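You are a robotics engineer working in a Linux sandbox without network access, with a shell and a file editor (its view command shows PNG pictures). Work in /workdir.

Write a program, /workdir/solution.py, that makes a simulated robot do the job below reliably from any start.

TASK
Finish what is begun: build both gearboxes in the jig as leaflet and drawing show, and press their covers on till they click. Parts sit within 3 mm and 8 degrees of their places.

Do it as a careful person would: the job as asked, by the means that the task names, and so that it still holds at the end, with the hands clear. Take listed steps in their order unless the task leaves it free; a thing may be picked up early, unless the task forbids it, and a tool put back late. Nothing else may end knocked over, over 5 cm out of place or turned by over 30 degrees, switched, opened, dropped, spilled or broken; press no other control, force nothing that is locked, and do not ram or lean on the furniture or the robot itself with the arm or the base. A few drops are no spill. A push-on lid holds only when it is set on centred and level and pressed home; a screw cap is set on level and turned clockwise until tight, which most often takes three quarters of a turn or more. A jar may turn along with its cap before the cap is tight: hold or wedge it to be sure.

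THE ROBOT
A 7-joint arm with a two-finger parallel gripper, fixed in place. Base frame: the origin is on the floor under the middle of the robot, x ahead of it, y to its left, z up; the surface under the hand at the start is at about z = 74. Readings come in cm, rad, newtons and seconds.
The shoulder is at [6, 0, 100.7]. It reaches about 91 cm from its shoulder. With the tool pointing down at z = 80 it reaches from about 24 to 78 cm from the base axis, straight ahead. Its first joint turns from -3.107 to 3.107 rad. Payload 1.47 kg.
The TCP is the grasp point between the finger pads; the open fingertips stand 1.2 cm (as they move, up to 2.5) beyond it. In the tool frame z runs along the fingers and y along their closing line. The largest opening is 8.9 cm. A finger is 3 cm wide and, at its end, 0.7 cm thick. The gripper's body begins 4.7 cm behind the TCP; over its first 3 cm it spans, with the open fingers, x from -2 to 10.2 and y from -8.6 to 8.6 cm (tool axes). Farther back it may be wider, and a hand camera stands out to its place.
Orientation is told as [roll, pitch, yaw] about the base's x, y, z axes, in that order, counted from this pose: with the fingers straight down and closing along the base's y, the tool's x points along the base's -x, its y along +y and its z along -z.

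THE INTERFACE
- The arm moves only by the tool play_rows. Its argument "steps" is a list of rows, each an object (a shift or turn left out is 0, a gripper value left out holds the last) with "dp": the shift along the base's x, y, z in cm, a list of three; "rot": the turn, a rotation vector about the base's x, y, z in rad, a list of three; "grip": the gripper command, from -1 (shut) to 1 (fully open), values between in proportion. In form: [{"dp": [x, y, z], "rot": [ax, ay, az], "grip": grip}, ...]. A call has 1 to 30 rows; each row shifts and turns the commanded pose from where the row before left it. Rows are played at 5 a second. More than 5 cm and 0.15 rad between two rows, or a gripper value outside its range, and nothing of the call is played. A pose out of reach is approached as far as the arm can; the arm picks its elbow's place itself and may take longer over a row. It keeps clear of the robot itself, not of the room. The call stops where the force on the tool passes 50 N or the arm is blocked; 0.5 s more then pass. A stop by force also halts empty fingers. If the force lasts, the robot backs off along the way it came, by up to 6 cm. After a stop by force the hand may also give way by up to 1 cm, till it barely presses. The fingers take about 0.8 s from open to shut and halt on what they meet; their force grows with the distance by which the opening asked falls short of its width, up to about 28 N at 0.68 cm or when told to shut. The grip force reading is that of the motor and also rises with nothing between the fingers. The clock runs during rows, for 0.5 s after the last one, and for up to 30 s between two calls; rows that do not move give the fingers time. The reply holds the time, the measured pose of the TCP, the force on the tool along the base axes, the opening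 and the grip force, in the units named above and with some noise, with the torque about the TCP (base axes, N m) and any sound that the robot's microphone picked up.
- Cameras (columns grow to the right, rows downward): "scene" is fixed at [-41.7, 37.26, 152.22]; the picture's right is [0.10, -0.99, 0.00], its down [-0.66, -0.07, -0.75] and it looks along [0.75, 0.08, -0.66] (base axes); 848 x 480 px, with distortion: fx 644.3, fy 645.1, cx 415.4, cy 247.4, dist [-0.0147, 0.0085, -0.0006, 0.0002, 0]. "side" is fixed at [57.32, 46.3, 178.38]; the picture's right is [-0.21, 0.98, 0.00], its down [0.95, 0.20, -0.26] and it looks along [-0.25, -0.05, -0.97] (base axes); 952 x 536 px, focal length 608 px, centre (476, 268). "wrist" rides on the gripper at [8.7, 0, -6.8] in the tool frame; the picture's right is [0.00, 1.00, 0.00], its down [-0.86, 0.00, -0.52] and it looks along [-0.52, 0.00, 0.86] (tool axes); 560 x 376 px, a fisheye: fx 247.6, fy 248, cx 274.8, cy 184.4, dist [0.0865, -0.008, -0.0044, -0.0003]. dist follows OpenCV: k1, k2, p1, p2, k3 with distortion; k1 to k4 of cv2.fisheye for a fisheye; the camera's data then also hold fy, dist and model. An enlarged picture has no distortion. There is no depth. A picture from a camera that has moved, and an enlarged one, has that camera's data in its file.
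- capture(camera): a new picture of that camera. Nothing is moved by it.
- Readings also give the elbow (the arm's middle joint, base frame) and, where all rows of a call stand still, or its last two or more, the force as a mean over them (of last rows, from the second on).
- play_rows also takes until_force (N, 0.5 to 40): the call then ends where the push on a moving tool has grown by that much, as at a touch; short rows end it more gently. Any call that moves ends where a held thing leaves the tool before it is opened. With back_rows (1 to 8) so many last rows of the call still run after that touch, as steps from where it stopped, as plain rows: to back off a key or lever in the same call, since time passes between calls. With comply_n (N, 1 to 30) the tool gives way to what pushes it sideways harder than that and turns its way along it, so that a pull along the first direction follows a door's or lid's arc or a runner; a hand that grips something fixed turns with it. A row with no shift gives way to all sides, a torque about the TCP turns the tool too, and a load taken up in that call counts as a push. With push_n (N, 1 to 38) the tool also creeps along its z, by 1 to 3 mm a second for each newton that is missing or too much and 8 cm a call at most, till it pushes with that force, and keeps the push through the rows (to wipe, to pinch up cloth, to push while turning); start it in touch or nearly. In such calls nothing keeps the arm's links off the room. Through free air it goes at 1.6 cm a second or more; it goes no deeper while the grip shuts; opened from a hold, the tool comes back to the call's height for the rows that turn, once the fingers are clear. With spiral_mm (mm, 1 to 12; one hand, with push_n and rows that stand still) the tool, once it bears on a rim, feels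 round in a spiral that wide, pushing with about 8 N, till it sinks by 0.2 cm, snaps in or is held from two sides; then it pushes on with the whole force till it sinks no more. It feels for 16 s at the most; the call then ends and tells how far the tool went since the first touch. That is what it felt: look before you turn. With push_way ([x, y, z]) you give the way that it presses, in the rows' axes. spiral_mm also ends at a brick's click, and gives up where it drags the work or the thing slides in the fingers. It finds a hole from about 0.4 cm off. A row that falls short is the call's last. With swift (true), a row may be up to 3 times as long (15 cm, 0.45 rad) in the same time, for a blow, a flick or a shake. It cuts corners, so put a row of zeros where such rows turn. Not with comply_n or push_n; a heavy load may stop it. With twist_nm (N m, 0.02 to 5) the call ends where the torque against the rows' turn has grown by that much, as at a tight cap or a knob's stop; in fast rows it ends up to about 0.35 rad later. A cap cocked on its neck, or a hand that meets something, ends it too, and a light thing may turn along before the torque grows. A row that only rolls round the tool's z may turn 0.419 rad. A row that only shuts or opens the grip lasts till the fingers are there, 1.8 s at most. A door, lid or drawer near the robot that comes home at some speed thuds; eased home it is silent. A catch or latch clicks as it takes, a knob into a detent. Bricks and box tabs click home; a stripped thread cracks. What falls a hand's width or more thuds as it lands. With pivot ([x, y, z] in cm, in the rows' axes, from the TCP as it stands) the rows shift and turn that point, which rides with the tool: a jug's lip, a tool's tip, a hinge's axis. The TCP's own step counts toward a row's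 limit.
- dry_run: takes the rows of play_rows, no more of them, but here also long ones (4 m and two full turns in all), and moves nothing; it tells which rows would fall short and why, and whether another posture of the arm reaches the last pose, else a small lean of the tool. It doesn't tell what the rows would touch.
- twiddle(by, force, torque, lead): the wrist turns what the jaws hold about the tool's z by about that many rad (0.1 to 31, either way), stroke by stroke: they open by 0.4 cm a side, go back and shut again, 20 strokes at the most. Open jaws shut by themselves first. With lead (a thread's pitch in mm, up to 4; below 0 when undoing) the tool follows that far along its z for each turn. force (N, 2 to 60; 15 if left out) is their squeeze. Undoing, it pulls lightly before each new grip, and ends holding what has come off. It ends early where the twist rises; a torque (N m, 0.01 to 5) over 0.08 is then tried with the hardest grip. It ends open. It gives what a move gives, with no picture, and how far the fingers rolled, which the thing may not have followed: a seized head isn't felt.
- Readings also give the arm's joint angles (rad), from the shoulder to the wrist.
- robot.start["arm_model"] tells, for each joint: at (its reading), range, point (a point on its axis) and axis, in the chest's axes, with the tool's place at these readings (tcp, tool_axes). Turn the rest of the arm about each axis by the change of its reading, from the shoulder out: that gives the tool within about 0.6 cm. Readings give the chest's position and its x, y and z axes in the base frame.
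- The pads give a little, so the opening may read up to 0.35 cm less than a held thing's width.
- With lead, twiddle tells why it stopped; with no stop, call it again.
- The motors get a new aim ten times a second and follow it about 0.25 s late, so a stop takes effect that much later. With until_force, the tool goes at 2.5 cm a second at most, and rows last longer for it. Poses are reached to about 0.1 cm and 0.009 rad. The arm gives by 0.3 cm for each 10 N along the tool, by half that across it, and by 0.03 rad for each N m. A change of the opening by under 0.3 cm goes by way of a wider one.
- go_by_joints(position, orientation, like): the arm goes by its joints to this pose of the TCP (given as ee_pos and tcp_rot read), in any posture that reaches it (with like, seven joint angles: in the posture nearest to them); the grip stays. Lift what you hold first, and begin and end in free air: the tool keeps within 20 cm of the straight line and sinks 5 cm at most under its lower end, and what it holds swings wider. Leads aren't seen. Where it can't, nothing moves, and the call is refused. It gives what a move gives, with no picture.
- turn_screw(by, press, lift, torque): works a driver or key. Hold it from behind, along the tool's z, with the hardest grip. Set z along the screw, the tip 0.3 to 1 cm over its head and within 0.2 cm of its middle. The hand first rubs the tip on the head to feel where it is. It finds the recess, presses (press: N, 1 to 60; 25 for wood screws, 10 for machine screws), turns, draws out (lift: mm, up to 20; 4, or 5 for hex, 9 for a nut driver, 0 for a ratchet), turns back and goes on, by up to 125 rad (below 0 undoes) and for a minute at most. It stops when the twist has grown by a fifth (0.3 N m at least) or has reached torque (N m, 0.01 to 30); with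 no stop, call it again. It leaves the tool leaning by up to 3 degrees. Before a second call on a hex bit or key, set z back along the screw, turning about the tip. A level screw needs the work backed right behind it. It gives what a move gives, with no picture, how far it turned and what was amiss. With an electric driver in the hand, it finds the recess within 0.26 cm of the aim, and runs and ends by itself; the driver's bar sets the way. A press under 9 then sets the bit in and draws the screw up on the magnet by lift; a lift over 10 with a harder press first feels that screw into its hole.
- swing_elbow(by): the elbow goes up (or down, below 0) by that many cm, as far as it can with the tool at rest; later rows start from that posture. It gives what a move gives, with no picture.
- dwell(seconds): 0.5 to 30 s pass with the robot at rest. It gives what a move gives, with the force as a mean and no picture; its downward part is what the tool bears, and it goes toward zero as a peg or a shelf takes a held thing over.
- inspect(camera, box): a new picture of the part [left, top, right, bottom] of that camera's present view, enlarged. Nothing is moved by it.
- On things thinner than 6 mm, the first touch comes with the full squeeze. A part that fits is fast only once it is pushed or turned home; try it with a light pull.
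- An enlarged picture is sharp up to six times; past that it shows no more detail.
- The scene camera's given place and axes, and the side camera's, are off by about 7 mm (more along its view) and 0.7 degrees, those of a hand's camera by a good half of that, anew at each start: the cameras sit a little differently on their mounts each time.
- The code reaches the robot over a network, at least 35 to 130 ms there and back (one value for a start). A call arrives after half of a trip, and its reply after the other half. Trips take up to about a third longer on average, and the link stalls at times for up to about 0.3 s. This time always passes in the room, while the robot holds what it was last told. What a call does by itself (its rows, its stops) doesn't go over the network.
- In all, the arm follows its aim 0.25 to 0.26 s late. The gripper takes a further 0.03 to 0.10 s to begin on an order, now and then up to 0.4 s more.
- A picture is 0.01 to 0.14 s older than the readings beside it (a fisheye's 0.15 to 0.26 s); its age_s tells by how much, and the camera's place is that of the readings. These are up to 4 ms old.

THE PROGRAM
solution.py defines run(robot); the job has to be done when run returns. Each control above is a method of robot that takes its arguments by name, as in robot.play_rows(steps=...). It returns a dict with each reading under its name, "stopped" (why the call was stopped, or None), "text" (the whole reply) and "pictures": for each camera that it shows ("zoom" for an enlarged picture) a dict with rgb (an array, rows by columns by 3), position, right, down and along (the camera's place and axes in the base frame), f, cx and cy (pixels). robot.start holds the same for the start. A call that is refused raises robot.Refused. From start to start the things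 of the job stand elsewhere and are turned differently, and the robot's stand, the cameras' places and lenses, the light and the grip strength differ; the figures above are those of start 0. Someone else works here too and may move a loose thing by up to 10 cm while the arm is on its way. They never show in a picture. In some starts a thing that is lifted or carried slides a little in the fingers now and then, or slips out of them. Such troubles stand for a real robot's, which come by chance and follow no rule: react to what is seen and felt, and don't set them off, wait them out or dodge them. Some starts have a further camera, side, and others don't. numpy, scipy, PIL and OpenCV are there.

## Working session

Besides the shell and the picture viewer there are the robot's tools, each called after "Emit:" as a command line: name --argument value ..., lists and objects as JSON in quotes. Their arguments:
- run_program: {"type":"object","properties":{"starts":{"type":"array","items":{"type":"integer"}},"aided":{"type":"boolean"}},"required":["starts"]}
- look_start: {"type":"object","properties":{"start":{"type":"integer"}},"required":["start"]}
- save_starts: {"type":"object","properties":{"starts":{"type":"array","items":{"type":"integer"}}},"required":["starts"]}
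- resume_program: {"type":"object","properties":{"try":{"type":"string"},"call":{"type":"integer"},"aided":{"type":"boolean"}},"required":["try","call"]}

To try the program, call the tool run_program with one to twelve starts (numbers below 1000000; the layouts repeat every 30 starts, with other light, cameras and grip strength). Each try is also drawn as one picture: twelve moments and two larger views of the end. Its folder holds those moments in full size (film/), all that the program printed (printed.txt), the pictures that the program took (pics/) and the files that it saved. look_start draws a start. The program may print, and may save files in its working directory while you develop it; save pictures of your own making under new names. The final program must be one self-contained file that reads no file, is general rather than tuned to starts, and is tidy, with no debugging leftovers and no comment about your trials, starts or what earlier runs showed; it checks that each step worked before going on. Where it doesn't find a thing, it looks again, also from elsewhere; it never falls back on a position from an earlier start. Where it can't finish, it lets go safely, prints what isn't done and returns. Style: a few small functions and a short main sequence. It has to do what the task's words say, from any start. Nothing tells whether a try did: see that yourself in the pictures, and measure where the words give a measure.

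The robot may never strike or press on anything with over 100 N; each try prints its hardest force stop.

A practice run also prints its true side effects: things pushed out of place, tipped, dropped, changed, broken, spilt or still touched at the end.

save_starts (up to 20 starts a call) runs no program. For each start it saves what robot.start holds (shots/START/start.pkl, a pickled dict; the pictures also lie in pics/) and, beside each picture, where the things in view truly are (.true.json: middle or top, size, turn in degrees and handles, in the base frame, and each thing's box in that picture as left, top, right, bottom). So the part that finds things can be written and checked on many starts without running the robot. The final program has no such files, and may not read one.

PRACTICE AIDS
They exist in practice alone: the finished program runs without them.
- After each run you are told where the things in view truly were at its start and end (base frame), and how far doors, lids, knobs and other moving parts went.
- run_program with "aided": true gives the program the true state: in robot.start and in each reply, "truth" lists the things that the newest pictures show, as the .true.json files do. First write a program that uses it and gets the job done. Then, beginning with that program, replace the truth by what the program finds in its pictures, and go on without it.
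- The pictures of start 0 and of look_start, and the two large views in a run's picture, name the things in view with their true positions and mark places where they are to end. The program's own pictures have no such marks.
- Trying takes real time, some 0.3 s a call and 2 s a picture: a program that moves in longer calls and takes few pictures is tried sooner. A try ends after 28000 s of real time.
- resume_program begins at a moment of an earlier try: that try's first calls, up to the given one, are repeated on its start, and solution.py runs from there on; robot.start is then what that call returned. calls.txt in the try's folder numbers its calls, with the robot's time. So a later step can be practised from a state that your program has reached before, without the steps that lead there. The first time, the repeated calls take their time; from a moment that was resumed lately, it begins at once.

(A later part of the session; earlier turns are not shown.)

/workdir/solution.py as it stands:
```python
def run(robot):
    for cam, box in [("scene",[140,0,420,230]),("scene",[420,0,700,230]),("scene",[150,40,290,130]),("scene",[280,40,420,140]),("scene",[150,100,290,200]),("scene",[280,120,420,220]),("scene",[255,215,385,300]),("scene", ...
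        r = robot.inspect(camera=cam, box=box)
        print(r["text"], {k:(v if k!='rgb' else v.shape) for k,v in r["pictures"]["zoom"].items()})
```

View /workdir/v/a.jpg

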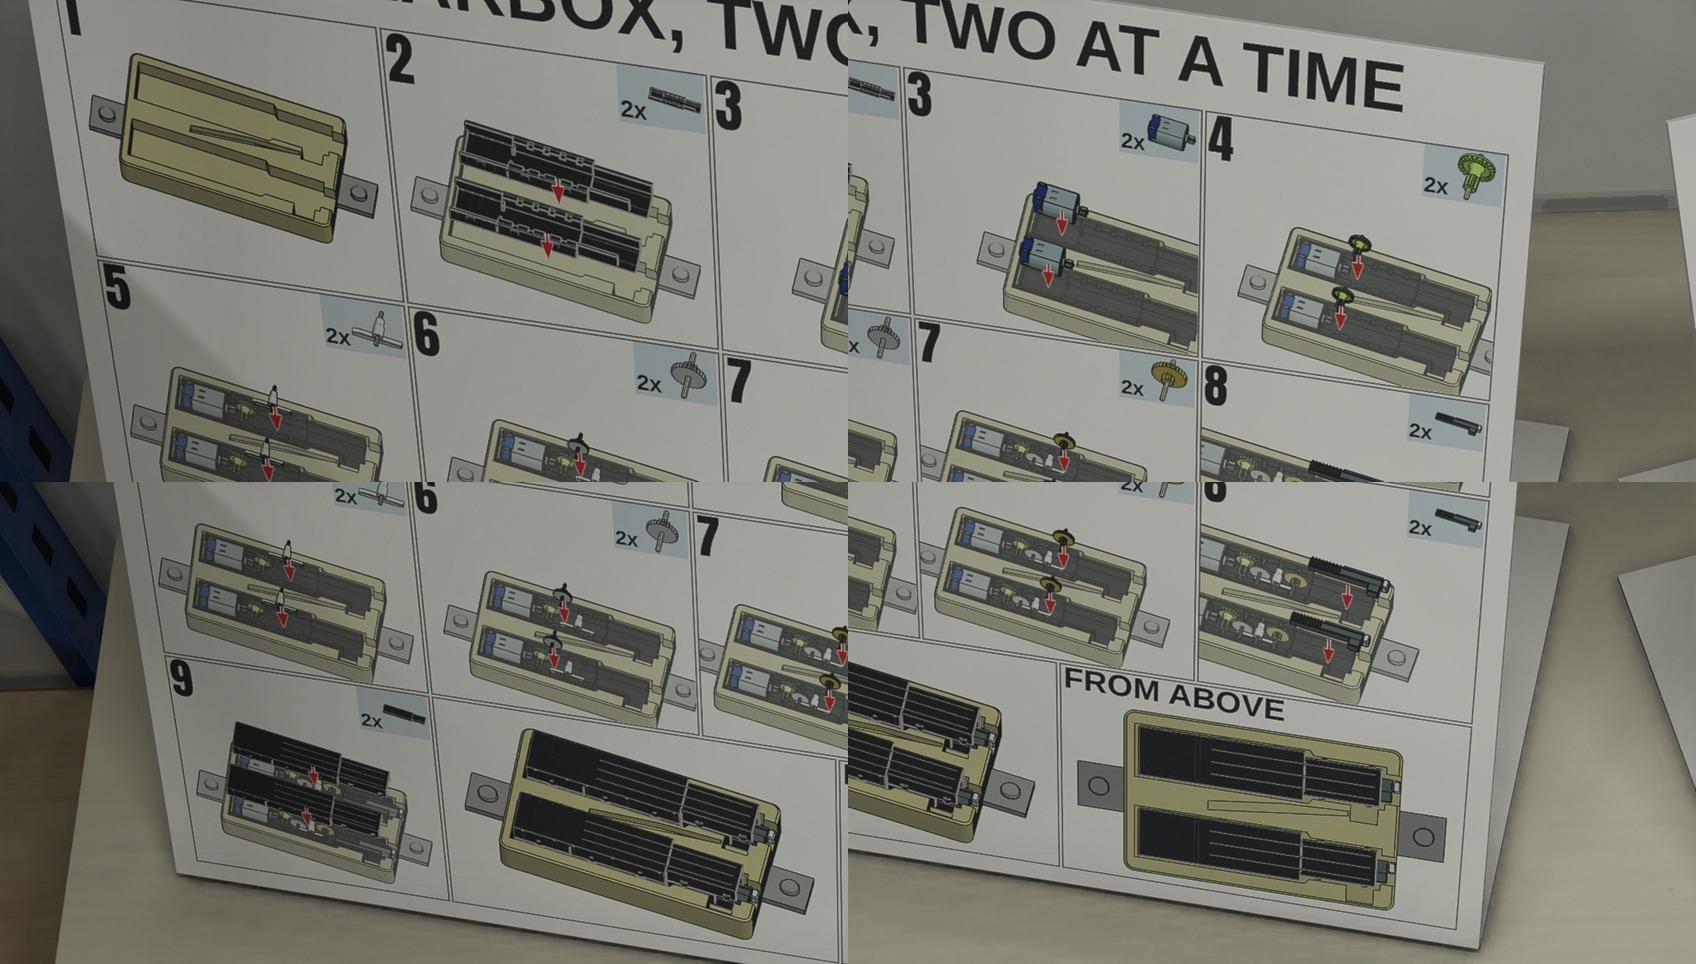

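View /workdir/v/b.jpg

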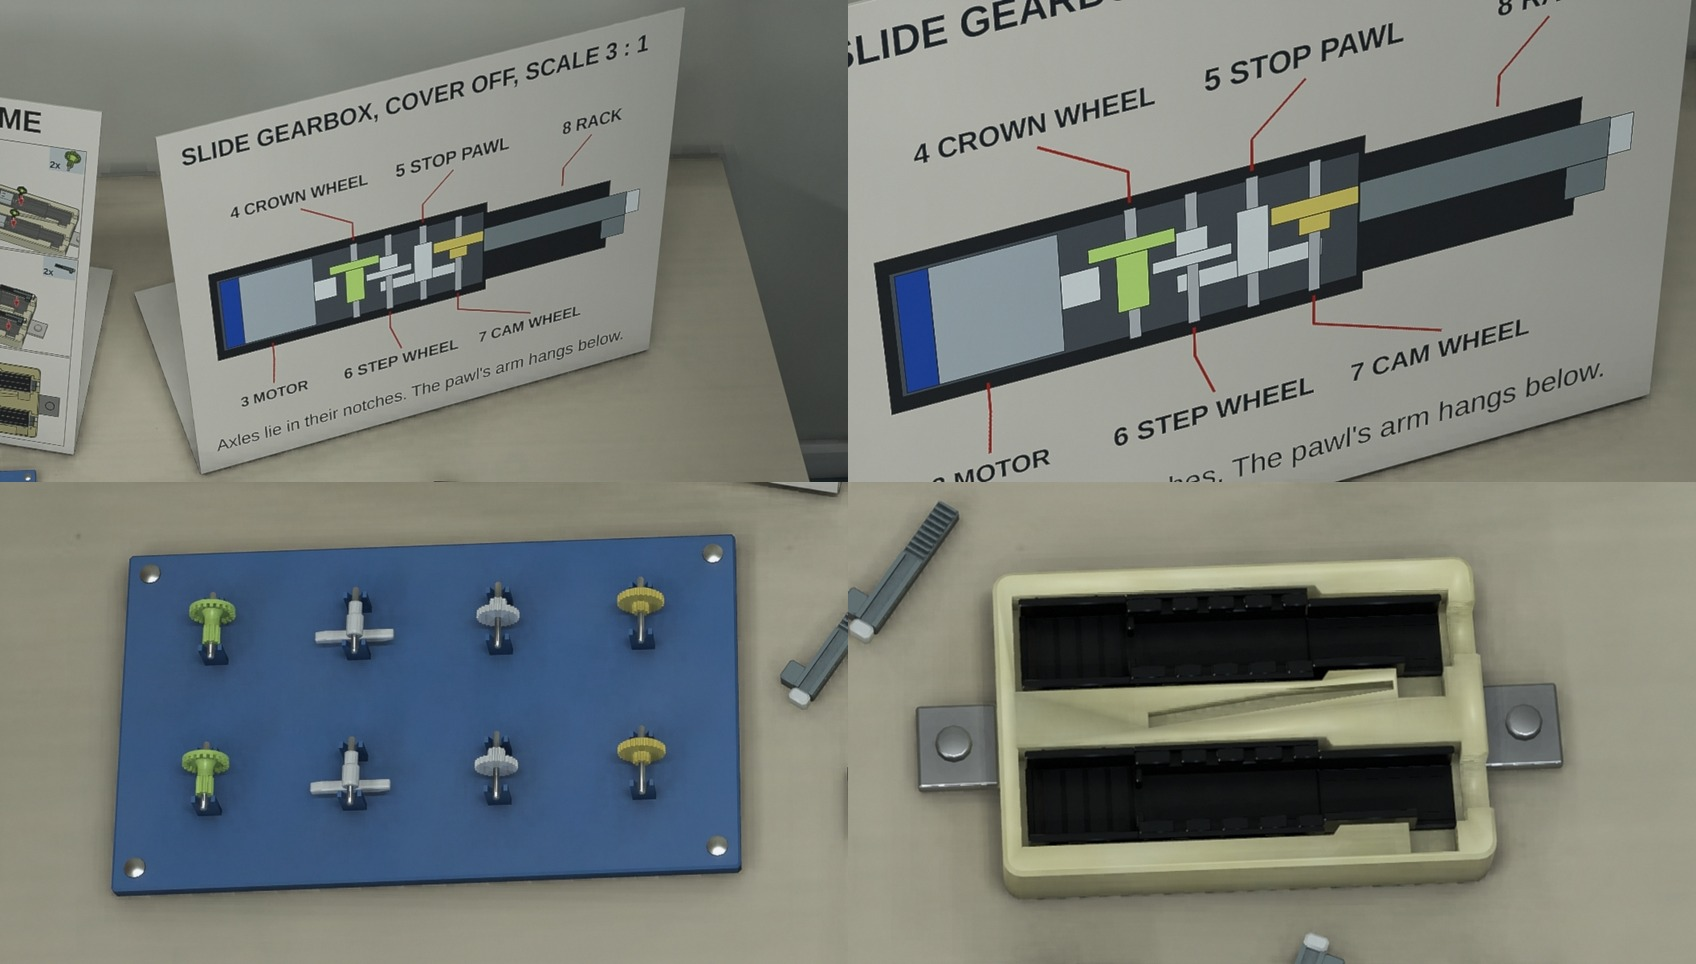

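```bash
cd /workdir; mkdir -p dev; cat > dev/lib0.py <<'E'
import numpy as np, cv2, pickle
from scipy.spatial.transform import Rotation as Rot
R0 = np.diag([-1.0, 1.0, -1.0])
def rz(deg): return Rot.from_euler('z', deg, degrees=True).as_matrix()
class Arm:
    def __init__(s, robot):
        s.r = robot; s.last = robot.start; s.grip = 1.0
    @property
    def pos(s): return np.array(s.last['ee_pos'], float)
    @property
    def rot(s): return Rot.from_euler('xyz', s.last['tcp_rot']).as_matrix()
    def rows(s, steps, **k):
        s.last = s.r.play_rows(steps=steps, **k); return s.last
    def move(s, p, R=None, grip=None, step=4.0, hold=1, **k):
        d = np.array(p, float) - s.pos
        rv = np.zeros(3) if R is None else Rot.from_matrix(R @ s.rot.T).as_rotvec()
        n = int(max(1, np.ceil(np.linalg.norm(d)/step), np.ceil(np.linalg.norm(rv)/0.14)))
        if grip is not None: s.grip = grip
        rows = [dict(dp=(d/n).tolist(), rot=(rv/n).tolist(), grip=s.grip) for _ in range(n)] + [dict(grip=s.grip)]*hold
        for i in range(0, len(rows), 30): s.rows(rows[i:i+30], **k)
        return s.last
    def px(s, P):
        w = s.last['pictures'].get('wrist') if 'pictures' in s.last else None
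        return w
def fish(cam, P):
    d = np.asarray(P, float) - cam['position']
    x, y, z = d @ cam['right'], d @ cam['down'], d @ cam['along']
    r = np.hypot(x, y); t = np.arctan2(r, z); k = cam['dist']
    td = t*(1+k[0]*t**2+k[1]*t**4+k[2]*t**6+k[3]*t**8)
    return np.array([cam['cx']+cam['f']*td*x/r, cam['cy']+cam['fy']*td*y/r])
E
cat dev/lib0.py > solution.py; cat >> solution.py <<'E'
def run(robot):
    a = Arm(robot)
    print(robot.start['truth'] if 'truth' in robot.start else None)
    J = np.array([44.6, -9.1, 76.0])
    def look(P, w):
        cam = robot.capture(camera='wrist')['pictures']['wrist']
        u, v = fish(cam, P)
        box = [int(u-w/2), int(v-w/3), int(u+w/2), int(v+w/3)]
        r = robot.inspect(camera='wrist', box=box)
        print(box, r['text'], {k:(v if k!='rgb' else v.shape) for k,v in r["pictures"]["zoom"].items()})
    r = a.move([a.pos[0], a.pos[1], 100]); print(r['text'], list(r), list(r['pictures']))
    r = a.move([48.6, -9.1, 86]); print(r['text'])
    look(J, 220)
    look(J+[-2.2,0,0], 100)
    r = a.move([48.6, -6.1, 81]); print(r['text'])
    look(J+[-2.2,3,0], 100)
    look(J+[2.2,3,0], 100)
    r = a.move([48.6, -12.1, 81]); print(r['text'])
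    look(J+[-2.2,-3,0], 120)
    r = a.move([48.6, -9.1, 86]); print(r['text'])
    r = a.move([44.6, -12.1, 82], rz(-90)); print(r['text'])
    look(J+[0,1,0], 160)
    r = a.move([50.6, 16.7, 86], rz(0)); print(r['text'])
    r = a.move([50.6, 16.7, 81], rz(0)); print(r['text'])
    look([45.6,16.7,75.6], 160)
    r = a.move([50.6, 7.9, 81], rz(0)); print(r['text'])
    look([45.6,7.9,75.6], 160)
E
```

```text
(no output)
```

Emit:
run_program --starts '[3]' --aided true

```text
start 3: the program ran to its end; ended at 17 s after 25 calls; force stops 0; side effects: none; picture: runs/004_start3/film.png
truly, at the start (base frame, cm): housing half middle [46.8, -9.1, 75.4], turned -90.0 degrees; can motor middle [39.8, 10.6, 74.8], turned 126.0 degrees; crown wheel middle [50.6, 18.9, 75.6], turned -90.0 degrees; stop pawl middle [50.6, 14.5, 75.5], turned -90.0 degrees; step wheel middle [50.6, 10.1, 75.6], turned -90.0 degrees; cam wheel middle [50.6, 5.7, 75.6], turned -90.0 degrees; slide rack middle [39.9, -33.9, 74.3], turned -178.0 degrees; housing half middle [42.4, -9.1, 75.4], turned -90.0 degrees; can motor middle [50.9, 0.2, 74.8], turned -122.0 degrees; crown wheel middle [45.6, 18.9, 75.6], turned -90.0 degrees; stop pawl middle [45.6, 14.5, 75.5], turned -90.0 degrees; step wheel middle [45.6, 10.1, 75.6], turned -90.0 degrees; cam wheel middle [45.6, 5.7, 75.6], turned -90.0 degrees; slide rack middle [34.3, -25.7, 74.3], turned 5.0 degrees; housing cover middle [32.2, -15.4, 74.5], turned 125.0 degrees; housing cover middle [35.7, 1.4, 74.5], turned 63.0 degrees
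truly, at the end (base frame, cm): housing half middle [46.8, -9.1, 75.4], turned -90.0 degrees; can motor middle [39.8, 10.6, 74.8], turned 126.0 degrees; crown wheel middle [50.6, 18.9, 75.6], turned -90.0 degrees; stop pawl middle [50.6, 14.5, 75.5], turned -90.0 degrees; step wheel middle [50.6, 10.1, 75.6], turned -90.0 degrees; cam wheel middle [50.6, 5.7, 75.6], turned -90.0 degrees; slide rack middle [39.9, -33.9, 74.3], turned -178.0 degrees; housing half middle [42.4, -9.1, 75.4], turned -90.0 degrees; can motor middle [50.9, 0.2, 74.8], turned -122.0 degrees; crown wheel middle [45.6, 18.9, 75.6], turned -90.0 degrees; stop pawl middle [45.6, 14.5, 75.5], turned -90.0 degrees; step wheel middle [45.6, 10.1, 75.6], turned -90.0 degrees; cam wheel middle [45.6, 5.7, 75.6], turned -90.0 degrees; slide rack middle [34.3, -25.7, 74.3], turned 5.0 degrees; housing cover middle [32.2, -15.4, 74.5], turned 125.0 degrees; housing cover middle [35.7, 1.4, 74.5], turned 63.0 degrees
idth: 8.89
grip_force: 0.0
joint angles: [1.489, -0.185, -1.808, 2.464, -0.302, 0.656, -1.653]
elbow: [10.74, -7.15, 129.11]
joints allow a turn about the tool's z of: [4.887, -1.92]
chest position: [0.0, -0.02, 100.69]
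chest axes: [[1.0, 0.0, 0.0], [0.0, 1.0, 0.0], [0.0, 0.0, 1.0]]
[195, 81, 355, 188] 3.25 times; it has an f, cx and cy of its own {'position': array([44.59, -3.48, 88.73]), 'right': array([ 1.    ,  0.0018, -0.0025]), 'down': array([ 0.0028, -0.8546,  0.5193]), 'along': array([-0.0011, -0.5193, -0.8546]), 'f': 805.8, 'cx': 279.1, 'cy': 454.4, 'age_s': 0.254, 'rgb': (560, 560, 3)}
time: 14.2
ee_pos: [50.6, 16.63, 86.03]
tcp_rot: [0.0, 0.004, -0.003]
ft_force: [-0.2, -0.6, 0.5]
moment: [-0.02, -0.03, 0.0]
grip_width: 8.89
grip_force: 0.1
joint angles: [2.292, -0.529, -1.84, 2.133, -0.634, 0.962, -2.328]
elbow: [20.46, -8.56, 125.37]
joints allow a turn about the tool's z of: [5.76, -0.873]
chest position: [0.0, -0.02, 100.69]
chest axes: [[1.0, 0.0001, 0.0], [-0.0001, 1.0, 0.0], [0.0, 0.0, 1.0]]
time: 15.4
ee_pos: [50.67, 16.73, 81.04]
tcp_rot: [-0.003, -0.002, 0.004]
ft_force: [-0.4, -1.6, 0.5]
moment: [0.0, -0.02, 0.04]
grip_width: 8.89
grip_force: 0.1
joint angles: [2.412, -0.599, -1.995, 2.159, -0.747, 0.862, -2.264]
elbow: [22.7, -8.76, 123.58]
joints allow a turn about the tool's z of: [5.585, -1.047]
chest position: [0.0, -0.02, 100.69]
chest axes: [[1.0, 0.0, 0.0], [0.0, 1.0, 0.0], [0.0, 0.0, 1.0]]
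[195, 65, 355, 172] 3.20 times; it has an f, cx and cy of its own {'position': array([42.02, 16.69, 87.86]), 'right': array([-0.0032,  1.    , -0.0033]), 'down': array([0.8549, 0.0044, 0.5188]), 'along': array([ 0.5188, -0.0012, -0.8549]), 'f': 793.0, 'cx': 279.2, 'cy': 508.4, 'age_s': 0.246, 'rgb': (560, 560, 3)}
time: 17.2
ee_pos: [50.47, 7.97, 81.01]
tcp_rot: [0.007, 0.0, -0.007]
ft_force: [-0.6, -0.8, -0.1]
moment: [0.01, 0.05, 0.02]
grip_width: 8.89
grip_force: 0.1
joint angles: [2.126, -0.55, -1.923, 2.258, -0.724, 0.817, -2.443]
elbow: [18.99, -11.94, 124.45]
joints allow a turn about the tool's z of: [5.934, -0.873]
chest position: [0.0, -0.02, 100.69]
chest axes: [[1.0, -0.0001, 0.0], [0.0001, 1.0, 0.0], [0.0, 0.0, 1.0]]
[192, 68, 352, 175] 3.21 times; it has an f, cx and cy of its own {'position': array([41.89,  7.97, 87.84]), 'right': array([0.007 , 1.    , 0.0071]), 'down': array([ 0.8558, -0.0097,  0.5172]), 'along': array([ 0.5172,  0.0025, -0.8559]), 'f': 795.1, 'cx': 290.1, 'cy': 498.6, 'age_s': 0.231, 'rgb': (560, 560, 3)}
```

```bash
cd /workdir; head -c 900 runs/004_start3/printed.txt; echo; grep -E '^(ee_pos|tcp_rot|\[|joint a)' runs/004_start3/printed.txt | cut -c1-110 | tail -n +2; sed -n 2,16p runs/004_start3/printed.txt | tail -4; cat > dev/mont.py <<'E'
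import cv2,numpy as np,sys,glob
def mont(files,out,cols=3,scale=1.0,gamma=1.0):
    ims=[cv2.imread(x) if isinstance(x,str) else x for x in files]
    h=max(i.shape[0] for i in ims);w=max(i.shape[1] for i in ims)
    ims=[cv2.copyMakeBorder(i,0,h-i.shape[0],0,w-i.shape[1],0) for i in ims]
    while len(ims)%cols: ims.append(np.zeros_like(ims[0]))
    m=np.vstack([np.hstack(ims[i:i+cols]) for i in range(0,len(ims),cols)])
    if scale!=1: m=cv2.resize(m,None,fx=scale,fy=scale,interpolation=cv2.INTER_AREA if scale<1 else cv2.INTER_CUBIC)
    if gamma!=1: m=(255*(m/255.)**gamma).astype(np.uint8)
    cv2.imwrite(out,m,[1,92])
if __name__=='__main__':
    mont(sys.argv[5:],sys.argv[1],int(sys.argv[2]),float(sys.argv[3]),float(sys.argv[4]))
E
python3 dev/mont.py v/a.jpg 3 1 0.6 $(ls runs/004_start3/pics/*zoom.png) $(ls runs/004_start3/pics/*wrist.png | tail -1)
```

```text
[{'name': 'housing half', 'centre': [46.8, -9.1, 75.4], 'size': [11.4, 2.6, 1.1], 'yaw': -90.0, 'tilt': 0, 'foot_top_z': [74.9, 76.0]}, {'name': 'can motor', 'centre': [39.8, 10.6, 74.8], 'size': [3.2, 1.9, 1.5], 'yaw': 126.0, 'tilt': 0, 'foot_top_z': [74.0, 75.5]}, {'name': 'crown wheel', 'centre': [50.6, 18.9, 75.6], 'size': [1.4, 1.4, 2.2], 'yaw': -90.0, 'tilt': 90, 'foot_top_z': [74.9, 76.3]}, {'name': 'stop pawl', 'centre': [50.6, 14.5, 75.5], 'size': [2.4, 0.8, 2.2], 'yaw': -90.0, 'tilt': 90, 'foot_top_z': [75.1, 75.9]}, {'name': 'step wheel', 'centre': [50.6, 10.1, 75.6], 'size': [1.3, 1.3, 2.2], 'yaw': -90.0, 'tilt': 90, 'foot_top_z': [74.9, 76.2]}, {'name': 'cam wheel', 'centre': [50.6, 5.7, 75.6], 'size': [1.4, 1.4, 2.2], 'yaw': -90.0, 'tilt': 90, 'foot_top_z': [74.9, 76.3]}, {'name': 'slide rack', 'centre': [39.9, -33.9, 74.3], 'size': [4.6, 1.2, 0.6], 'yaw': -178.0, 'tilt': 0
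ee_pos: [43.33, 15.14, 100.01]
tcp_rot: [0.0, 0.0, 0.0]
joint angles: [1.405, -0.41, -0.888, 2.187, -0.333, 1.241, -2.47]
ee_pos: [48.61, -9.11, 85.99]
tcp_rot: [0.0, 0.002, 0.0]
joint angles: [1.484, -0.55, -1.621, 2.281, -0.691, 0.956, -2.843]
[165, 42, 385, 188] 2.20 times; it has an f, cx and cy of its own {'position': array([40.01, -9.13, 92.82]), '
[225, 50, 325, 117] 5.13 times; it has an f, cx and cy of its own {'position': array([40.  , -9.11, 92.82]), '
ee_pos: [48.64, -6.13, 80.92]
tcp_rot: [0.0, 0.0, 0.0]
joint angles: [1.689, -0.572, -1.817, 2.328, -0.791, 0.833, -2.716]
[225, 65, 325, 131] 5.21 times; it has an f, cx and cy of its own {'position': array([40.03, -6.14, 87.74]), '
[225, 146, 325, 212] 5.51 times; it has an f, cx and cy of its own {'position': array([40.02, -6.14, 87.74]), 
ee_pos: [48.66, -12.01, 81.02]
tcp_rot: [0.002, 0.0, 0.0]
joint angles: [1.599, -0.614, -1.84, 2.279, -0.817, 0.866, -2.834]
[213, 57, 333, 137] 4.28 times; it has an f, cx and cy of its own {'position': array([ 40.07, -12.02,  87.83])
ee_pos: [48.51, -9.12, 86.06]
tcp_rot: [0.0, 0.0, 0.0]
joint angles: [1.475, -0.539, -1.614, 2.286, -0.682, 0.951, -2.848]
ee_pos: [44.56, -12.14, 81.94]
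tcp_rot: [-0.002, -0.002, -1.569]
joint angles: [1.489, -0.185, -1.808, 2.464, -0.302, 0.656, -1.653]
[195, 81, 355, 188] 3.25 times; it has an f, cx and cy of its own {'position': array([44.59, -3.48, 88.73]), '
ee_pos: [50.6, 16.63, 86.03]
tcp_rot: [0.0, 0.004, -0.003]
joint angles: [2.292, -0.529, -1.84, 2.133, -0.634, 0.962, -2.328]
ee_pos: [50.67, 16.73, 81.04]
tcp_rot: [-0.003, -0.002, 0.004]
joint angles: [2.412, -0.599, -1.995, 2.159, -0.747, 0.862, -2.264]
[195, 65, 355, 172] 3.20 times; it has an f, cx and cy of its own {'position': array([42.02, 16.69, 87.86]), '
ee_pos: [50.47, 7.97, 81.01]
tcp_rot: [0.007, 0.0, -0.007]
joint angles: [2.126, -0.55, -1.923, 2.258, -0.724, 0.817, -2.443]
[192, 68, 352, 175] 3.21 times; it has an f, cx and cy of its own {'position': array([41.89,  7.97, 87.84]), '
chest axes: [[1.0, 0.0, 0.0], [0.0, 1.0, 0.0], [0.0, 0.0, 1.0]] ['stopped', 'text', 'time', 'ee_pos', 'tcp_rot', 'ft_force', 'moment', 'grip_width', 'grip_force', 'joint angles', 'elbow', "joints allow a turn about the tool's z of", 'chest position', 'chest axes', 'truth', 'pictures'] []
time: 3.4
ee_pos: [48.61, -9.11, 85.99]
tcp_rot: [0.0, 0.002, 0.0]
```

View /workdir/v/a.jpg

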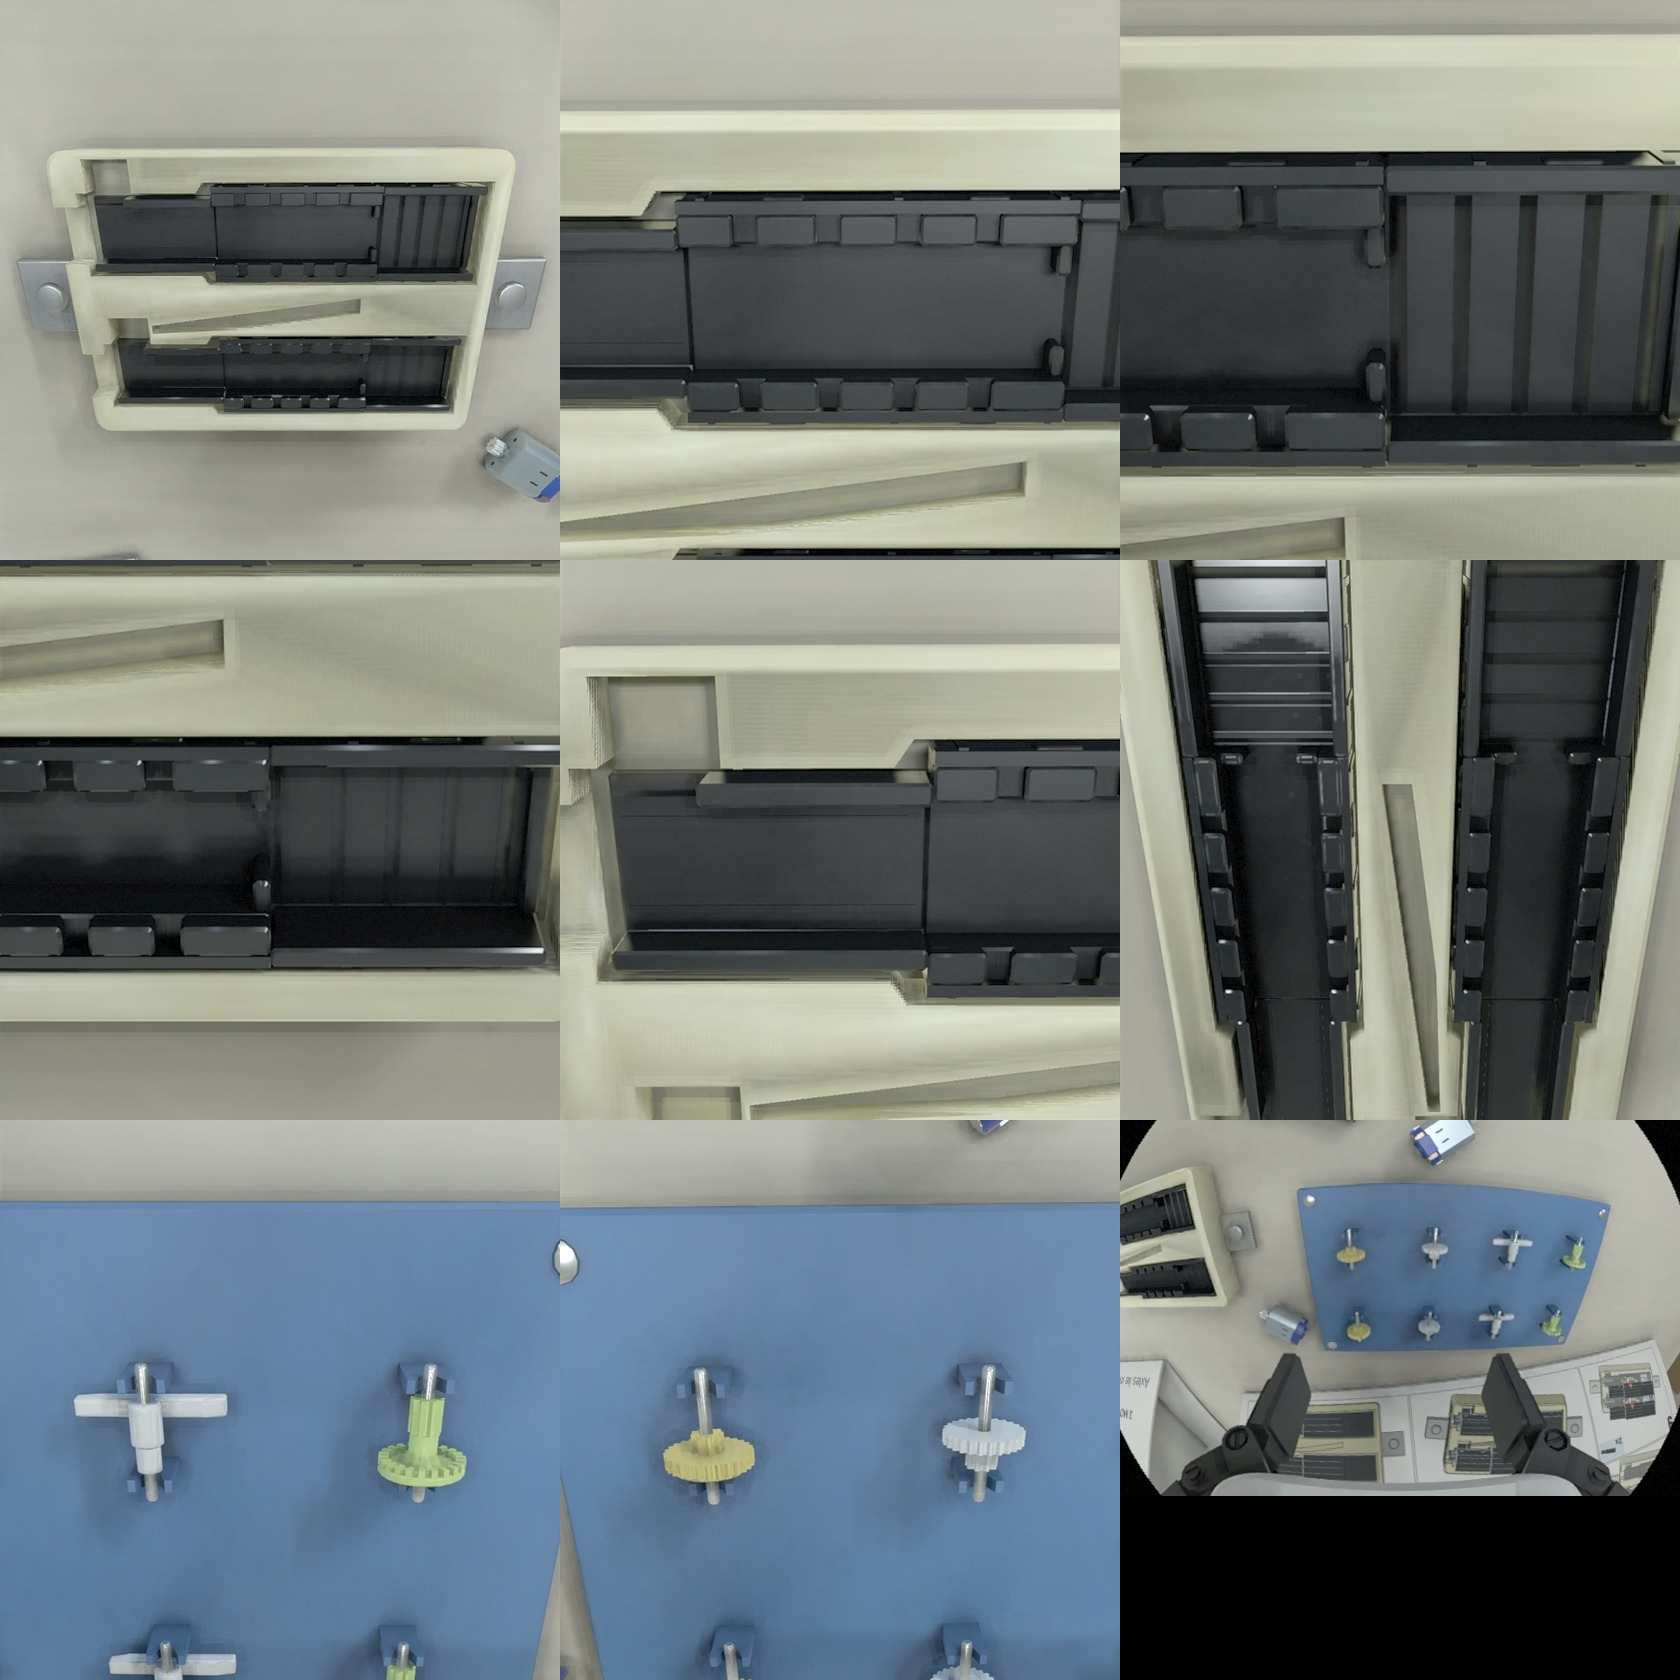

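```bash
cd /workdir; cat > /tmp/s2.py <<'E'
import pickle,json,numpy as np
np.set_printoptions(precision=2,suppress=True,linewidth=220)
for s in range(30):
    d=pickle.load(open(f'shots/{s}/start.pkl','rb'))
    T={}
    for c in ['scene','wrist','side']:
        for t in json.load(open(f'shots/{s}/pics/000_{c}.true.json'))['things']:
            T[(t['name'],tuple(t['centre']))]=t
    T=list(T.values())
    H=[t for t in T if t['name']=='housing half']; J=np.mean([t['centre'] for t in H],0); yaw=H[0]['yaw']
    u=np.array([np.cos(np.radians(yaw)),np.sin(np.radians(yaw)),0]); v=np.cross([0,0,1],u)
    W=np.mean([t['centre'] for t in T if t['tilt']==90],0)
    w=d['pictures']['wrist']
    L=' '.join(f"{t['name'].split()[1][0]}({(t['centre']-J)@u:.0f},{(t['centre']-J)@v:.0f})r{np.hypot(*t['centre'][:2]):.0f}" for t in sorted(T,key=lambda t:t['name']) if t['tilt']==0 and t['name']!='housing half')
    print(s,J,yaw,np.array([(W-J)@u,(W-J)@v]),w['position']-d['ee_pos'],w['along'][[0,1]]*100,w['f'],L)
E
python3 /tmp/s2.py
```

```text
0 [34.4  35.65 75.4 ] -45.0 [-21.39   3.57] [-8.69 -0.05  6.85] [51.67 -0.17] 247.6 m(-13,-16)r37 m(16,-9)r43 c(1,-12)r38 c(28,-13)r45 r(-11,-9)r42 r(-4,8)r58
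1 [48.55 21.55 75.4 ] -45.0 [-21.39   3.54] [-8.67 -0.03  6.83] [51.52 -0.22] 247.6 m(-9,9)r60 m(8,7)r62 c(19,3)r65 c(-1,-13)r41 r(-17,-9)r40 r(11,-8)r51
2 [41.45 35.65 75.4 ] -45.0 [-21.38   3.58] [-8.64  0.06  6.84] [51.56 -0.13] 247.6 m(-9,-17)r38 m(-11,-4)r51 c(27,-9)r55 c(16,-13)r46 r(-0,8)r63 r(-7,-9)r46
3 [44.6 -9.1 75.4] -90.0 [-21.4   3.5] [-8.6   0.    6.83] [51.67 -0.09] 247.6 m(-20,-5)r41 m(-9,6)r51 c(6,-12)r36 c(-10,-9)r36 r(25,-5)r52 r(17,-10)r43
4 [44.6 -9.1 75.4] -90.0 [-21.4   3.5] [-8.69  0.02  6.78] [51.65  0.2 ] 247.6 m(-34,1)r52 m(-17,12)r57 c(14,-2)r48 c(10,10)r57 r(31,9)r67 r(29,-11)r50
5 [45.   25.05 75.4 ] -45.0 [-21.39   3.57] [-8.59 -0.05  6.85] [51.83 -0.11] 247.6 m(-36,-1)r54 m(-13,-9)r40 c(-6,-11)r39 c(4,-16)r38 r(15,1)r58 r(15,-12)r48
6 [55.6 28.6 75.4] -45.0 [-21.37   3.55] [-8.63  0.    6.8 ] [51.71  0.  ] 247.6 m(-38,5)r67 m(15,-7)r63 c(1,9)r71 c(32,4)r81 r(-12,-4)r56 r(17,-17)r56
7 [55.6  28.65 75.4 ] -45.0 [-21.35   3.53] [-8.73 -0.02  6.8 ] [51.69 -0.03] 247.6 m(-9,-14)r47 m(-5,-8)r54 c(23,1)r73 c(8,-13)r54 r(-9,5)r66 r(1,-8)r55
8 [41.45 28.65 75.4 ] -45.0 [-21.34   3.54] [-8.62  0.07  6.82] [51.63  0.09] 247.6 m(4,-12)r40 m(-39,-1)r57 c(14,5)r59 c(16,-14)r44 r(-10,-5)r44 r(26,-10)r53
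9 [41.45 42.75 75.4 ] -45.0 [-21.37   3.57] [-8.68 -0.04  6.84] [51.76  0.02] 247.6 m(-20,11)r73 m(-11,-11)r50 c(0,-12)r48 c(18,-6)r56 r(34,5)r72 r(29,-2)r64
10 [37.95 32.15 75.4 ] -45.0 [-21.41   3.54] [-8.69 -0.06  6.83] [51.63 -0.06] 247.6 m(-6,7)r56 m(-3,-8)r41 c(15,-9)r45 c(18,3)r57 r(6,9)r60 r(0,-14)r35
11 [41.45 28.65 75.4 ] -45.0 [-21.34   3.54] [-8.72  0.01  6.82] [51.67 -0.03] 247.6 m(-8,7)r57 m(-9,-8)r42 c(9,9)r61 c(25,-8)r54 r(4,-8)r44 r(33,3)r67
12 [48.55 28.65 75.4 ] -45.0 [-21.35   3.5 ] [-8.63 -0.02  6.83] [51.73  0.07] 247.6 m(-38,-9)r51 m(-29,-18)r40 c(5,-14)r45 c(38,5)r79 r(13,-3)r58 r(19,-16)r51
13 [44.95 39.25 75.4 ] -45.0 [-21.33   3.58] [-8.69  0.01  6.82] [51.66  0.1 ] 247.6 m(-10,3)r63 m(-5,-10)r50 c(8,-10)r51 c(18,5)r69 r(33,-6)r65 r(20,-9)r55
14 [44.6 -4.1 75.4] -90.0 [-21.4   3.5] [-8.66 -0.04  6.78] [51.82  0.15] 247.6 m(-3,-8)r37 m(-11,-7)r38 c(16,-4)r45 c(31,-11)r48 r(4,-9)r37 r(18,11)r59
15 [52.05 32.15 75.4 ] -45.0 [-21.35   3.57] [-8.58  0.01  6.81] [51.74 -0.13] 247.6 m(-16,12)r71 m(-19,-15)r45 c(16,-1)r66 c(35,-10)r70 r(15,-16)r52 r(5,-7)r56
16 [55.6 28.6 75.4] -45.0 [-21.37   3.55] [-8.61  0.05  6.85] [51.8  -0.05] 247.6 m(-10,1)r61 m(1,-12)r52 c(14,-8)r61 c(28,-1)r75 r(33,-6)r75 r(15,7)r75
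17 [41.45 42.75 75.4 ] -45.0 [-21.37   3.57] [-8.64  0.    6.82] [51.69  0.03] 247.6 m(-14,-5)r57 m(-23,-16)r50 c(12,-12)r49 c(35,-8)r62 r(29,7)r72 r(17,-2)r59
18 [41.45 28.65 75.4 ] -45.0 [-21.34   3.54] [-8.7  -0.06  6.82] [51.82 -0.08] 247.6 m(-24,-6)r46 m(-19,-4)r47 c(12,3)r57 c(7,-11)r42 r(-0,7)r58 r(31,0)r64
19 [37.95 39.25 75.4 ] -45.0 [-21.37   3.5 ] [-8.65 -0.04  6.79] [51.91  0.04] 247.6 m(-11,-7)r49 m(-2,10)r64 c(-8,-14)r41 c(40,-8)r61 r(1,-11)r44 r(31,-7)r56
20 [ 44.6 -19.1  75.4] -90.0 [-21.4   3.5] [-8.61 -0.03  6.82] [51.78 -0.03] 247.6 m(-10,-10)r35 m(-35,-13)r35 c(2,-12)r39 c(21,-10)r53 r(12,-11)r45 r(-0,9)r57
21 [52.05 39.25 75.4 ] -45.0 [-21.33   3.54] [-8.66  0.05  6.82] [51.79  0.08] 247.6 m(-5,-9)r55 m(-25,-9)r57 c(28,-10)r66 c(17,6)r75 r(14,-11)r58 r(0,-11)r54
22 [41.45 42.75 75.4 ] -45.0 [-21.37   3.57] [-8.68  0.    6.83] [51.65  0.06] 247.6 m(-41,9)r80 m(15,-0)r61 c(32,7)r74 c(7,-11)r49 r(-7,12)r72 r(3,11)r70
23 [37.95 32.15 75.4 ] -45.0 [-21.41   3.54] [-8.59 -0.05  6.82] [51.65 -0.02] 247.6 m(0,-11)r39 m(3,9)r59 c(35,-4)r61 c(20,11)r65 r(7,-17)r35 r(13,-3)r50
24 [55.6 28.6 75.4] -45.0 [-21.37   3.55] [-8.7  -0.06  6.83] [51.67 -0.08] 247.6 m(-8,-8)r52 m(-10,11)r71 c(14,-7)r62 c(3,-14)r51 r(21,-17)r58 r(28,-1)r75
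25 [44.6 -4.1 75.4] -90.0 [-21.4   3.5] [-8.67  0.07  6.8 ] [51.69  0.12] 247.6 m(-11,-5)r40 m(-26,-14)r38 c(29,4)r59 c(20,-8)r44 r(-0,8)r53 r(5,-8)r37
26 [48.55 28.65 75.4 ] -45.0 [-21.35   3.5 ] [-8.64  0.07  6.83] [51.76 -0.09] 247.6 m(4,-6)r51 m(-13,-14)r40 c(4,-15)r43 c(8,8)r67 r(-5,-7)r49 r(28,6)r74
27 [44.95 39.25 75.4 ] -45.0 [-21.33   3.58] [-8.59  0.    6.85] [51.76  0.05] 247.6 m(0,-18)r42 m(11,11)r72 c(17,0)r64 c(32,-6)r64 r(-4,8)r68 r(1,-12)r48
28 [45.   32.15 75.4 ] -45.0 [-21.38   3.56] [-8.69  0.01  6.84] [51.69  0.1 ] 247.6 m(-23,-16)r41 m(-13,-6)r49 c(-4,-12)r43 c(11,-13)r46 r(1,11)r66 r(24,1)r65
29 [48.55 35.65 75.4 ] -45.0 [-21.41   3.55] [-8.59 -0.01  6.85] [51.71 -0.04] 247.6 m(-15,11)r71 m(3,8)r68 c(14,-6)r58 c(17,7)r72 r(-5,-15)r45 r(28,6)r76
```

```bash
cd /workdir; cat dev/lib0.py > solution.py; cat >> solution.py <<'E'
def run(robot):
    a = Arm(robot); shots = []
    J = np.array([44.6, -9.1, 76.0]); T = np.array([48.1, 12.3, 74.4])
    cam0 = robot.start['pictures']['wrist']
    def look(tag, P, w):
        R = a.rot
        cam = dict(cam0); 
        cam['position'] = a.pos + R @ (cam0['position'] - robot.start['ee_pos'])
        for k in ('right','down','along'): cam[k] = R @ cam0[k]
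        u, v = fish(cam, P)
        box = [max(0,int(u-w/2)), max(0,int(v-w/2)), min(560,int(u+w/2)), min(376,int(v+w/2))]
        r = robot.inspect(camera='wrist', box=box)
        shots.append(dict(tag=tag, pic=r['pictures']['zoom'], read={k:v for k,v in a.last.items() if k not in('pictures',)}))
        return r
    def full(tag):
        r = robot.capture(camera='wrist')
        shots.append(dict(tag=tag, pic=r['pictures']['wrist'], read={k:v for k,v in a.last.items() if k not in('pictures',)}))
        return r
    def at(P, yaw, h, back=4.0, tilt=0):
        R = rz(yaw) @ Rot.from_euler('y', tilt, degrees=True).as_matrix()
        p = np.array(P) + R @ np.array([back, 0, h])
        a.move(p, R, hold=3)
    a.move([43, 10, 95])
    print(robot.capture(camera='wrist')['text'], list(robot.capture(camera='wrist')))
    for yaw, h, back, tilt in [(0,12,2,0),(0,7,4,0),(60,11,2,0),(-60,11,2,0),(-90,11,2,0),(0,12,-3,20),(0,12,0,-10)]:
        at(T, yaw, h, back, tilt); full('tray'); look('tray', T, 300)
    for yaw, h, back, tilt in [(0,9,4,0),(-60,9,3,0),(-90,9,2,0),(60,9,2,0),(90,9,2,0),(0,9,8,0),(0,9,-3,20)]:
        at(J, yaw, h, back, tilt); look('jig', J, 220)
    a.move([44,-9,90], rz(0))
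    for g in (1, 0.3, 0, -0.3, -0.5, -0.7, -1):
        a.move(a.pos, grip=g, hold=6); full(f'fing{g}'); print(g, a.last['grip_width'], a.last['grip_force'])
        look(f'fing{g}', a.pos+[0,0,-1], 200)
    a.move([44,-9,88], grip=1)
    for name, P, w in [('motor',[50.9,.2,74.8],100),('rack',[39.9,-33.9,74.3],100),('cover',[32.2,-15.4,74.5],200)]:
        for yaw, back in [(0,6),(-60,1),(35,0)]:
            at(P, yaw, 8, back); look(name, P, w)
    a.move([44,-9,88], rz(0))
    for tgt in ([45,-9,84],[45.1,-9,84],[45.1,-8.95,84],[45,-9,83.9]):
        for i in range(3):
            r = a.move(tgt, rz(0), hold=1); print(tgt, r['time'], r['ee_pos'], r['tcp_rot'])
    for i in range(4):
        r = a.rows([dict(dp=[0,0,0])]); print('still', r['time'], r['ee_pos'], r['tcp_rot'])
    for i in range(8):
        r = a.rows([dict(dp=[0.03,0.03,0.03])]); print('inc', r['time'], r['ee_pos'], r['tcp_rot'])
    pickle.dump(shots, open('shots.pkl','wb'))
E
```

```text
(no output)
```

Emit:
run_program --starts '[3]'

```text
start 3: the program ran to its end; ended at 104 s after 104 calls; force stops 0; side effects: none; picture: runs/005_start3/film.png
truly, at the start (base frame, cm): housing half middle [46.8, -9.1, 75.4], turned -90.0 degrees; can motor middle [39.8, 10.6, 74.8], turned 126.0 degrees; crown wheel middle [50.6, 18.9, 75.6], turned -90.0 degrees; stop pawl middle [50.6, 14.5, 75.5], turned -90.0 degrees; step wheel middle [50.6, 10.1, 75.6], turned -90.0 degrees; cam wheel middle [50.6, 5.7, 75.6], turned -90.0 degrees; slide rack middle [39.9, -33.9, 74.3], turned -178.0 degrees; housing half middle [42.4, -9.1, 75.4], turned -90.0 degrees; can motor middle [50.9, 0.2, 74.8], turned -122.0 degrees; crown wheel middle [45.6, 18.9, 75.6], turned -90.0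 degrees; stop pawl middle [45.6, 14.5, 75.5], turned -90.0 degrees; step wheel middle [45.6, 10.1, 75.6], turned -90.0 degrees; cam wheel middle [45.6, 5.7, 75.6], turned -90.0 degrees; slide rack middle [34.3, -25.7, 74.3], turned 5.0 degrees; housing cover middle [32.2, -15.4, 74.5], turned 125.0 degrees; housing cover middle [35.7, 1.4, 74.5], turned 63.0 degrees
truly, at the end (base frame, cm): housing half middle [46.8, -9.1, 75.4], turned -90.0 degrees; can motor middle [39.8, 10.6, 74.8], turned 126.0 degrees; crown wheel middle [50.6, 18.9, 75.6], turned -90.0 degrees; stop pawl middle [50.6, 14.5, 75.5], turned -90.0 degrees; step wheel middle [50.6, 10.1, 75.6], turned -90.0 degrees; cam wheel middle [50.6, 5.7, 75.6], turned -90.0 degrees; slide rack middle [39.9, -33.9, 74.3], turned -178.0 degrees; housing half middle [42.4, -9.1, 75.4], turned -90.0 degrees; can motor middle [52.2, -6.7, 74.8], turned -120.0 degrees; crown wheel middle [45.6, 18.9, 75.6], turned -90.0 degrees; stop pawl middle [45.6, 14.5, 75.5], turned -90.0 degrees; step wheel middle [45.6, 10.1, 75.6], turned -90.0 degrees; cam wheel middle [45.6, 5.7, 75.6], turned -90.0 degrees; slide rack middle [34.3, -25.7, 74.3], turned 5.0 degrees; housing cover middle [32.2, -15.4, 74.5], turned 125.0 degrees; housing cover middle [35.7, 1.4, 74.5], turned 63.0 degrees
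taken ['stopped', 'text', 'taken', 'pictures']
1 8.89 0.0
0.3 5.78 0.0
0 4.5 0.1
-0.3 3.09 0.0
-0.5 2.2 0.1
-0.7 1.29 0.1
-1 0.01 22.9
[45, -9, 84] 83.9 [44.96, -8.93, 83.86] [-0.001, -0.004, 0.005]
[45, -9, 84] 84.9 [45.04, -9.0, 84.05] [0.002, 0.003, -0.004]
[45, -9, 84] 85.9 [45.0, -9.03, 84.04] [-0.002, -0.004, -0.004]
[45.1, -9, 84] 86.8 [45.11, -8.98, 84.0] [0.002, 0.004, 0.005]
[45.1, -9, 84] 87.8 [45.1, -8.97, 84.0] [-0.002, -0.004, -0.003]
[45.1, -9, 84] 88.8 [45.08, -9.08, 84.02] [0.002, 0.003, 0.006]
[45.1, -8.95, 84] 89.8 [45.07, -8.88, 84.03] [-0.002, -0.003, -0.003]
[45.1, -8.95, 84] 90.7 [45.13, -9.03, 83.92] [0.002, 0.004, -0.003]
[45.1, -8.95, 84] 91.7 [45.05, -8.87, 84.02] [-0.002, -0.003, 0.007]
[45, -9, 83.9] 92.7 [45.04, -9.01, 83.93] [0.001, 0.003, -0.003]
[45, -9, 83.9] 93.7 [45.03, -9.01, 83.93] [-0.002, -0.003, -0.004]
[45, -9, 83.9] 94.6 [44.96, -8.99, 83.89] [0.0, 0.002, 0.002]
still 95.4 [44.96, -8.98, 83.89] [0.0, 0.002, 0.004]
still 96.2 [44.96, -8.98, 83.89] [0.0, 0.002, 0.004]
still 97.0 [44.96, -8.98, 83.89] [0.0, 0.002, 0.004]
still 97.8 [44.96, -8.98, 83.89] [0.0, 0.002, 0.004]
inc 98.5 [44.96, -8.98, 83.89] [0.0, 0.002, 0.004]
inc 99.3 [45.04, -9.02, 84.0] [0.0, 0.002, 0.002]
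inc 100.1 [45.09, -8.91, 84.0] [0.0, 0.002, 0.004]
inc 100.8 [45.1, -8.93, 84.0] [0.0, 0.002, 0.004]
inc 101.6 [45.09, -8.93, 84.0] [0.0, 0.002, 0.004]
inc 102.4 [45.14, -8.83, 84.08] [0.0, 0.002, 0.004]
inc 103.2 [45.14, -8.83, 84.09] [0.0, 0.002, 0.004]
inc 103.9 [45.17, -8.75, 84.1] [0.0, 0.002, 0.004]
```

```bash
cd /workdir; ls runs/005_start3/ ; cp runs/005_start3/shots.pkl dev/cal3.pkl 2>/dev/null || find . -name shots.pkl; python3 -c "
import pickle,sys,cv2
sys.path.insert(0,'dev')
from mont import mont
S=pickle.load(open('dev/cal3.pkl','rb'))
print([(i,s['tag']) for i,s in enumerate(S)])
b=lambda s:s['pic']['rgb'][...,::-1]
mont([b(s) for s in S[-9:]],'v/a.jpg',3,1,0.7)
mont([b(s) for s in S if s['tag'] in('fing1','fing0','fing-0.5','fing-1')],'v/b.jpg',4,0.75,0.6)
"
```

```text
calls.txt
film
film.png
pics
printed.txt
shots.pkl
solution.py
[(0, 'tray'), (1, 'tray'), (2, 'tray'), (3, 'tray'), (4, 'tray'), (5, 'tray'), (6, 'tray'), (7, 'tray'), (8, 'tray'), (9, 'tray'), (10, 'tray'), (11, 'tray'), (12, 'tray'), (13, 'tray'), (14, 'jig'), (15, 'jig'), (16, 'jig'), (17, 'jig'), (18, 'jig'), (19, 'jig'), (20, 'jig'), (21, 'fing1'), (22, 'fing1'), (23, 'fing0.3'), (24, 'fing0.3'), (25, 'fing0'), (26, 'fing0'), (27, 'fing-0.3'), (28, 'fing-0.3'), (29, 'fing-0.5'), (30, 'fing-0.5'), (31, 'fing-0.7'), (32, 'fing-0.7'), (33, 'fing-1'), (34, 'fing-1'), (35, 'motor'), (36, 'motor'), (37, 'motor'), (38, 'rack'), (39, 'rack'), (40, 'rack'), (41, 'cover'), (42, 'cover'), (43, 'cover')]
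```

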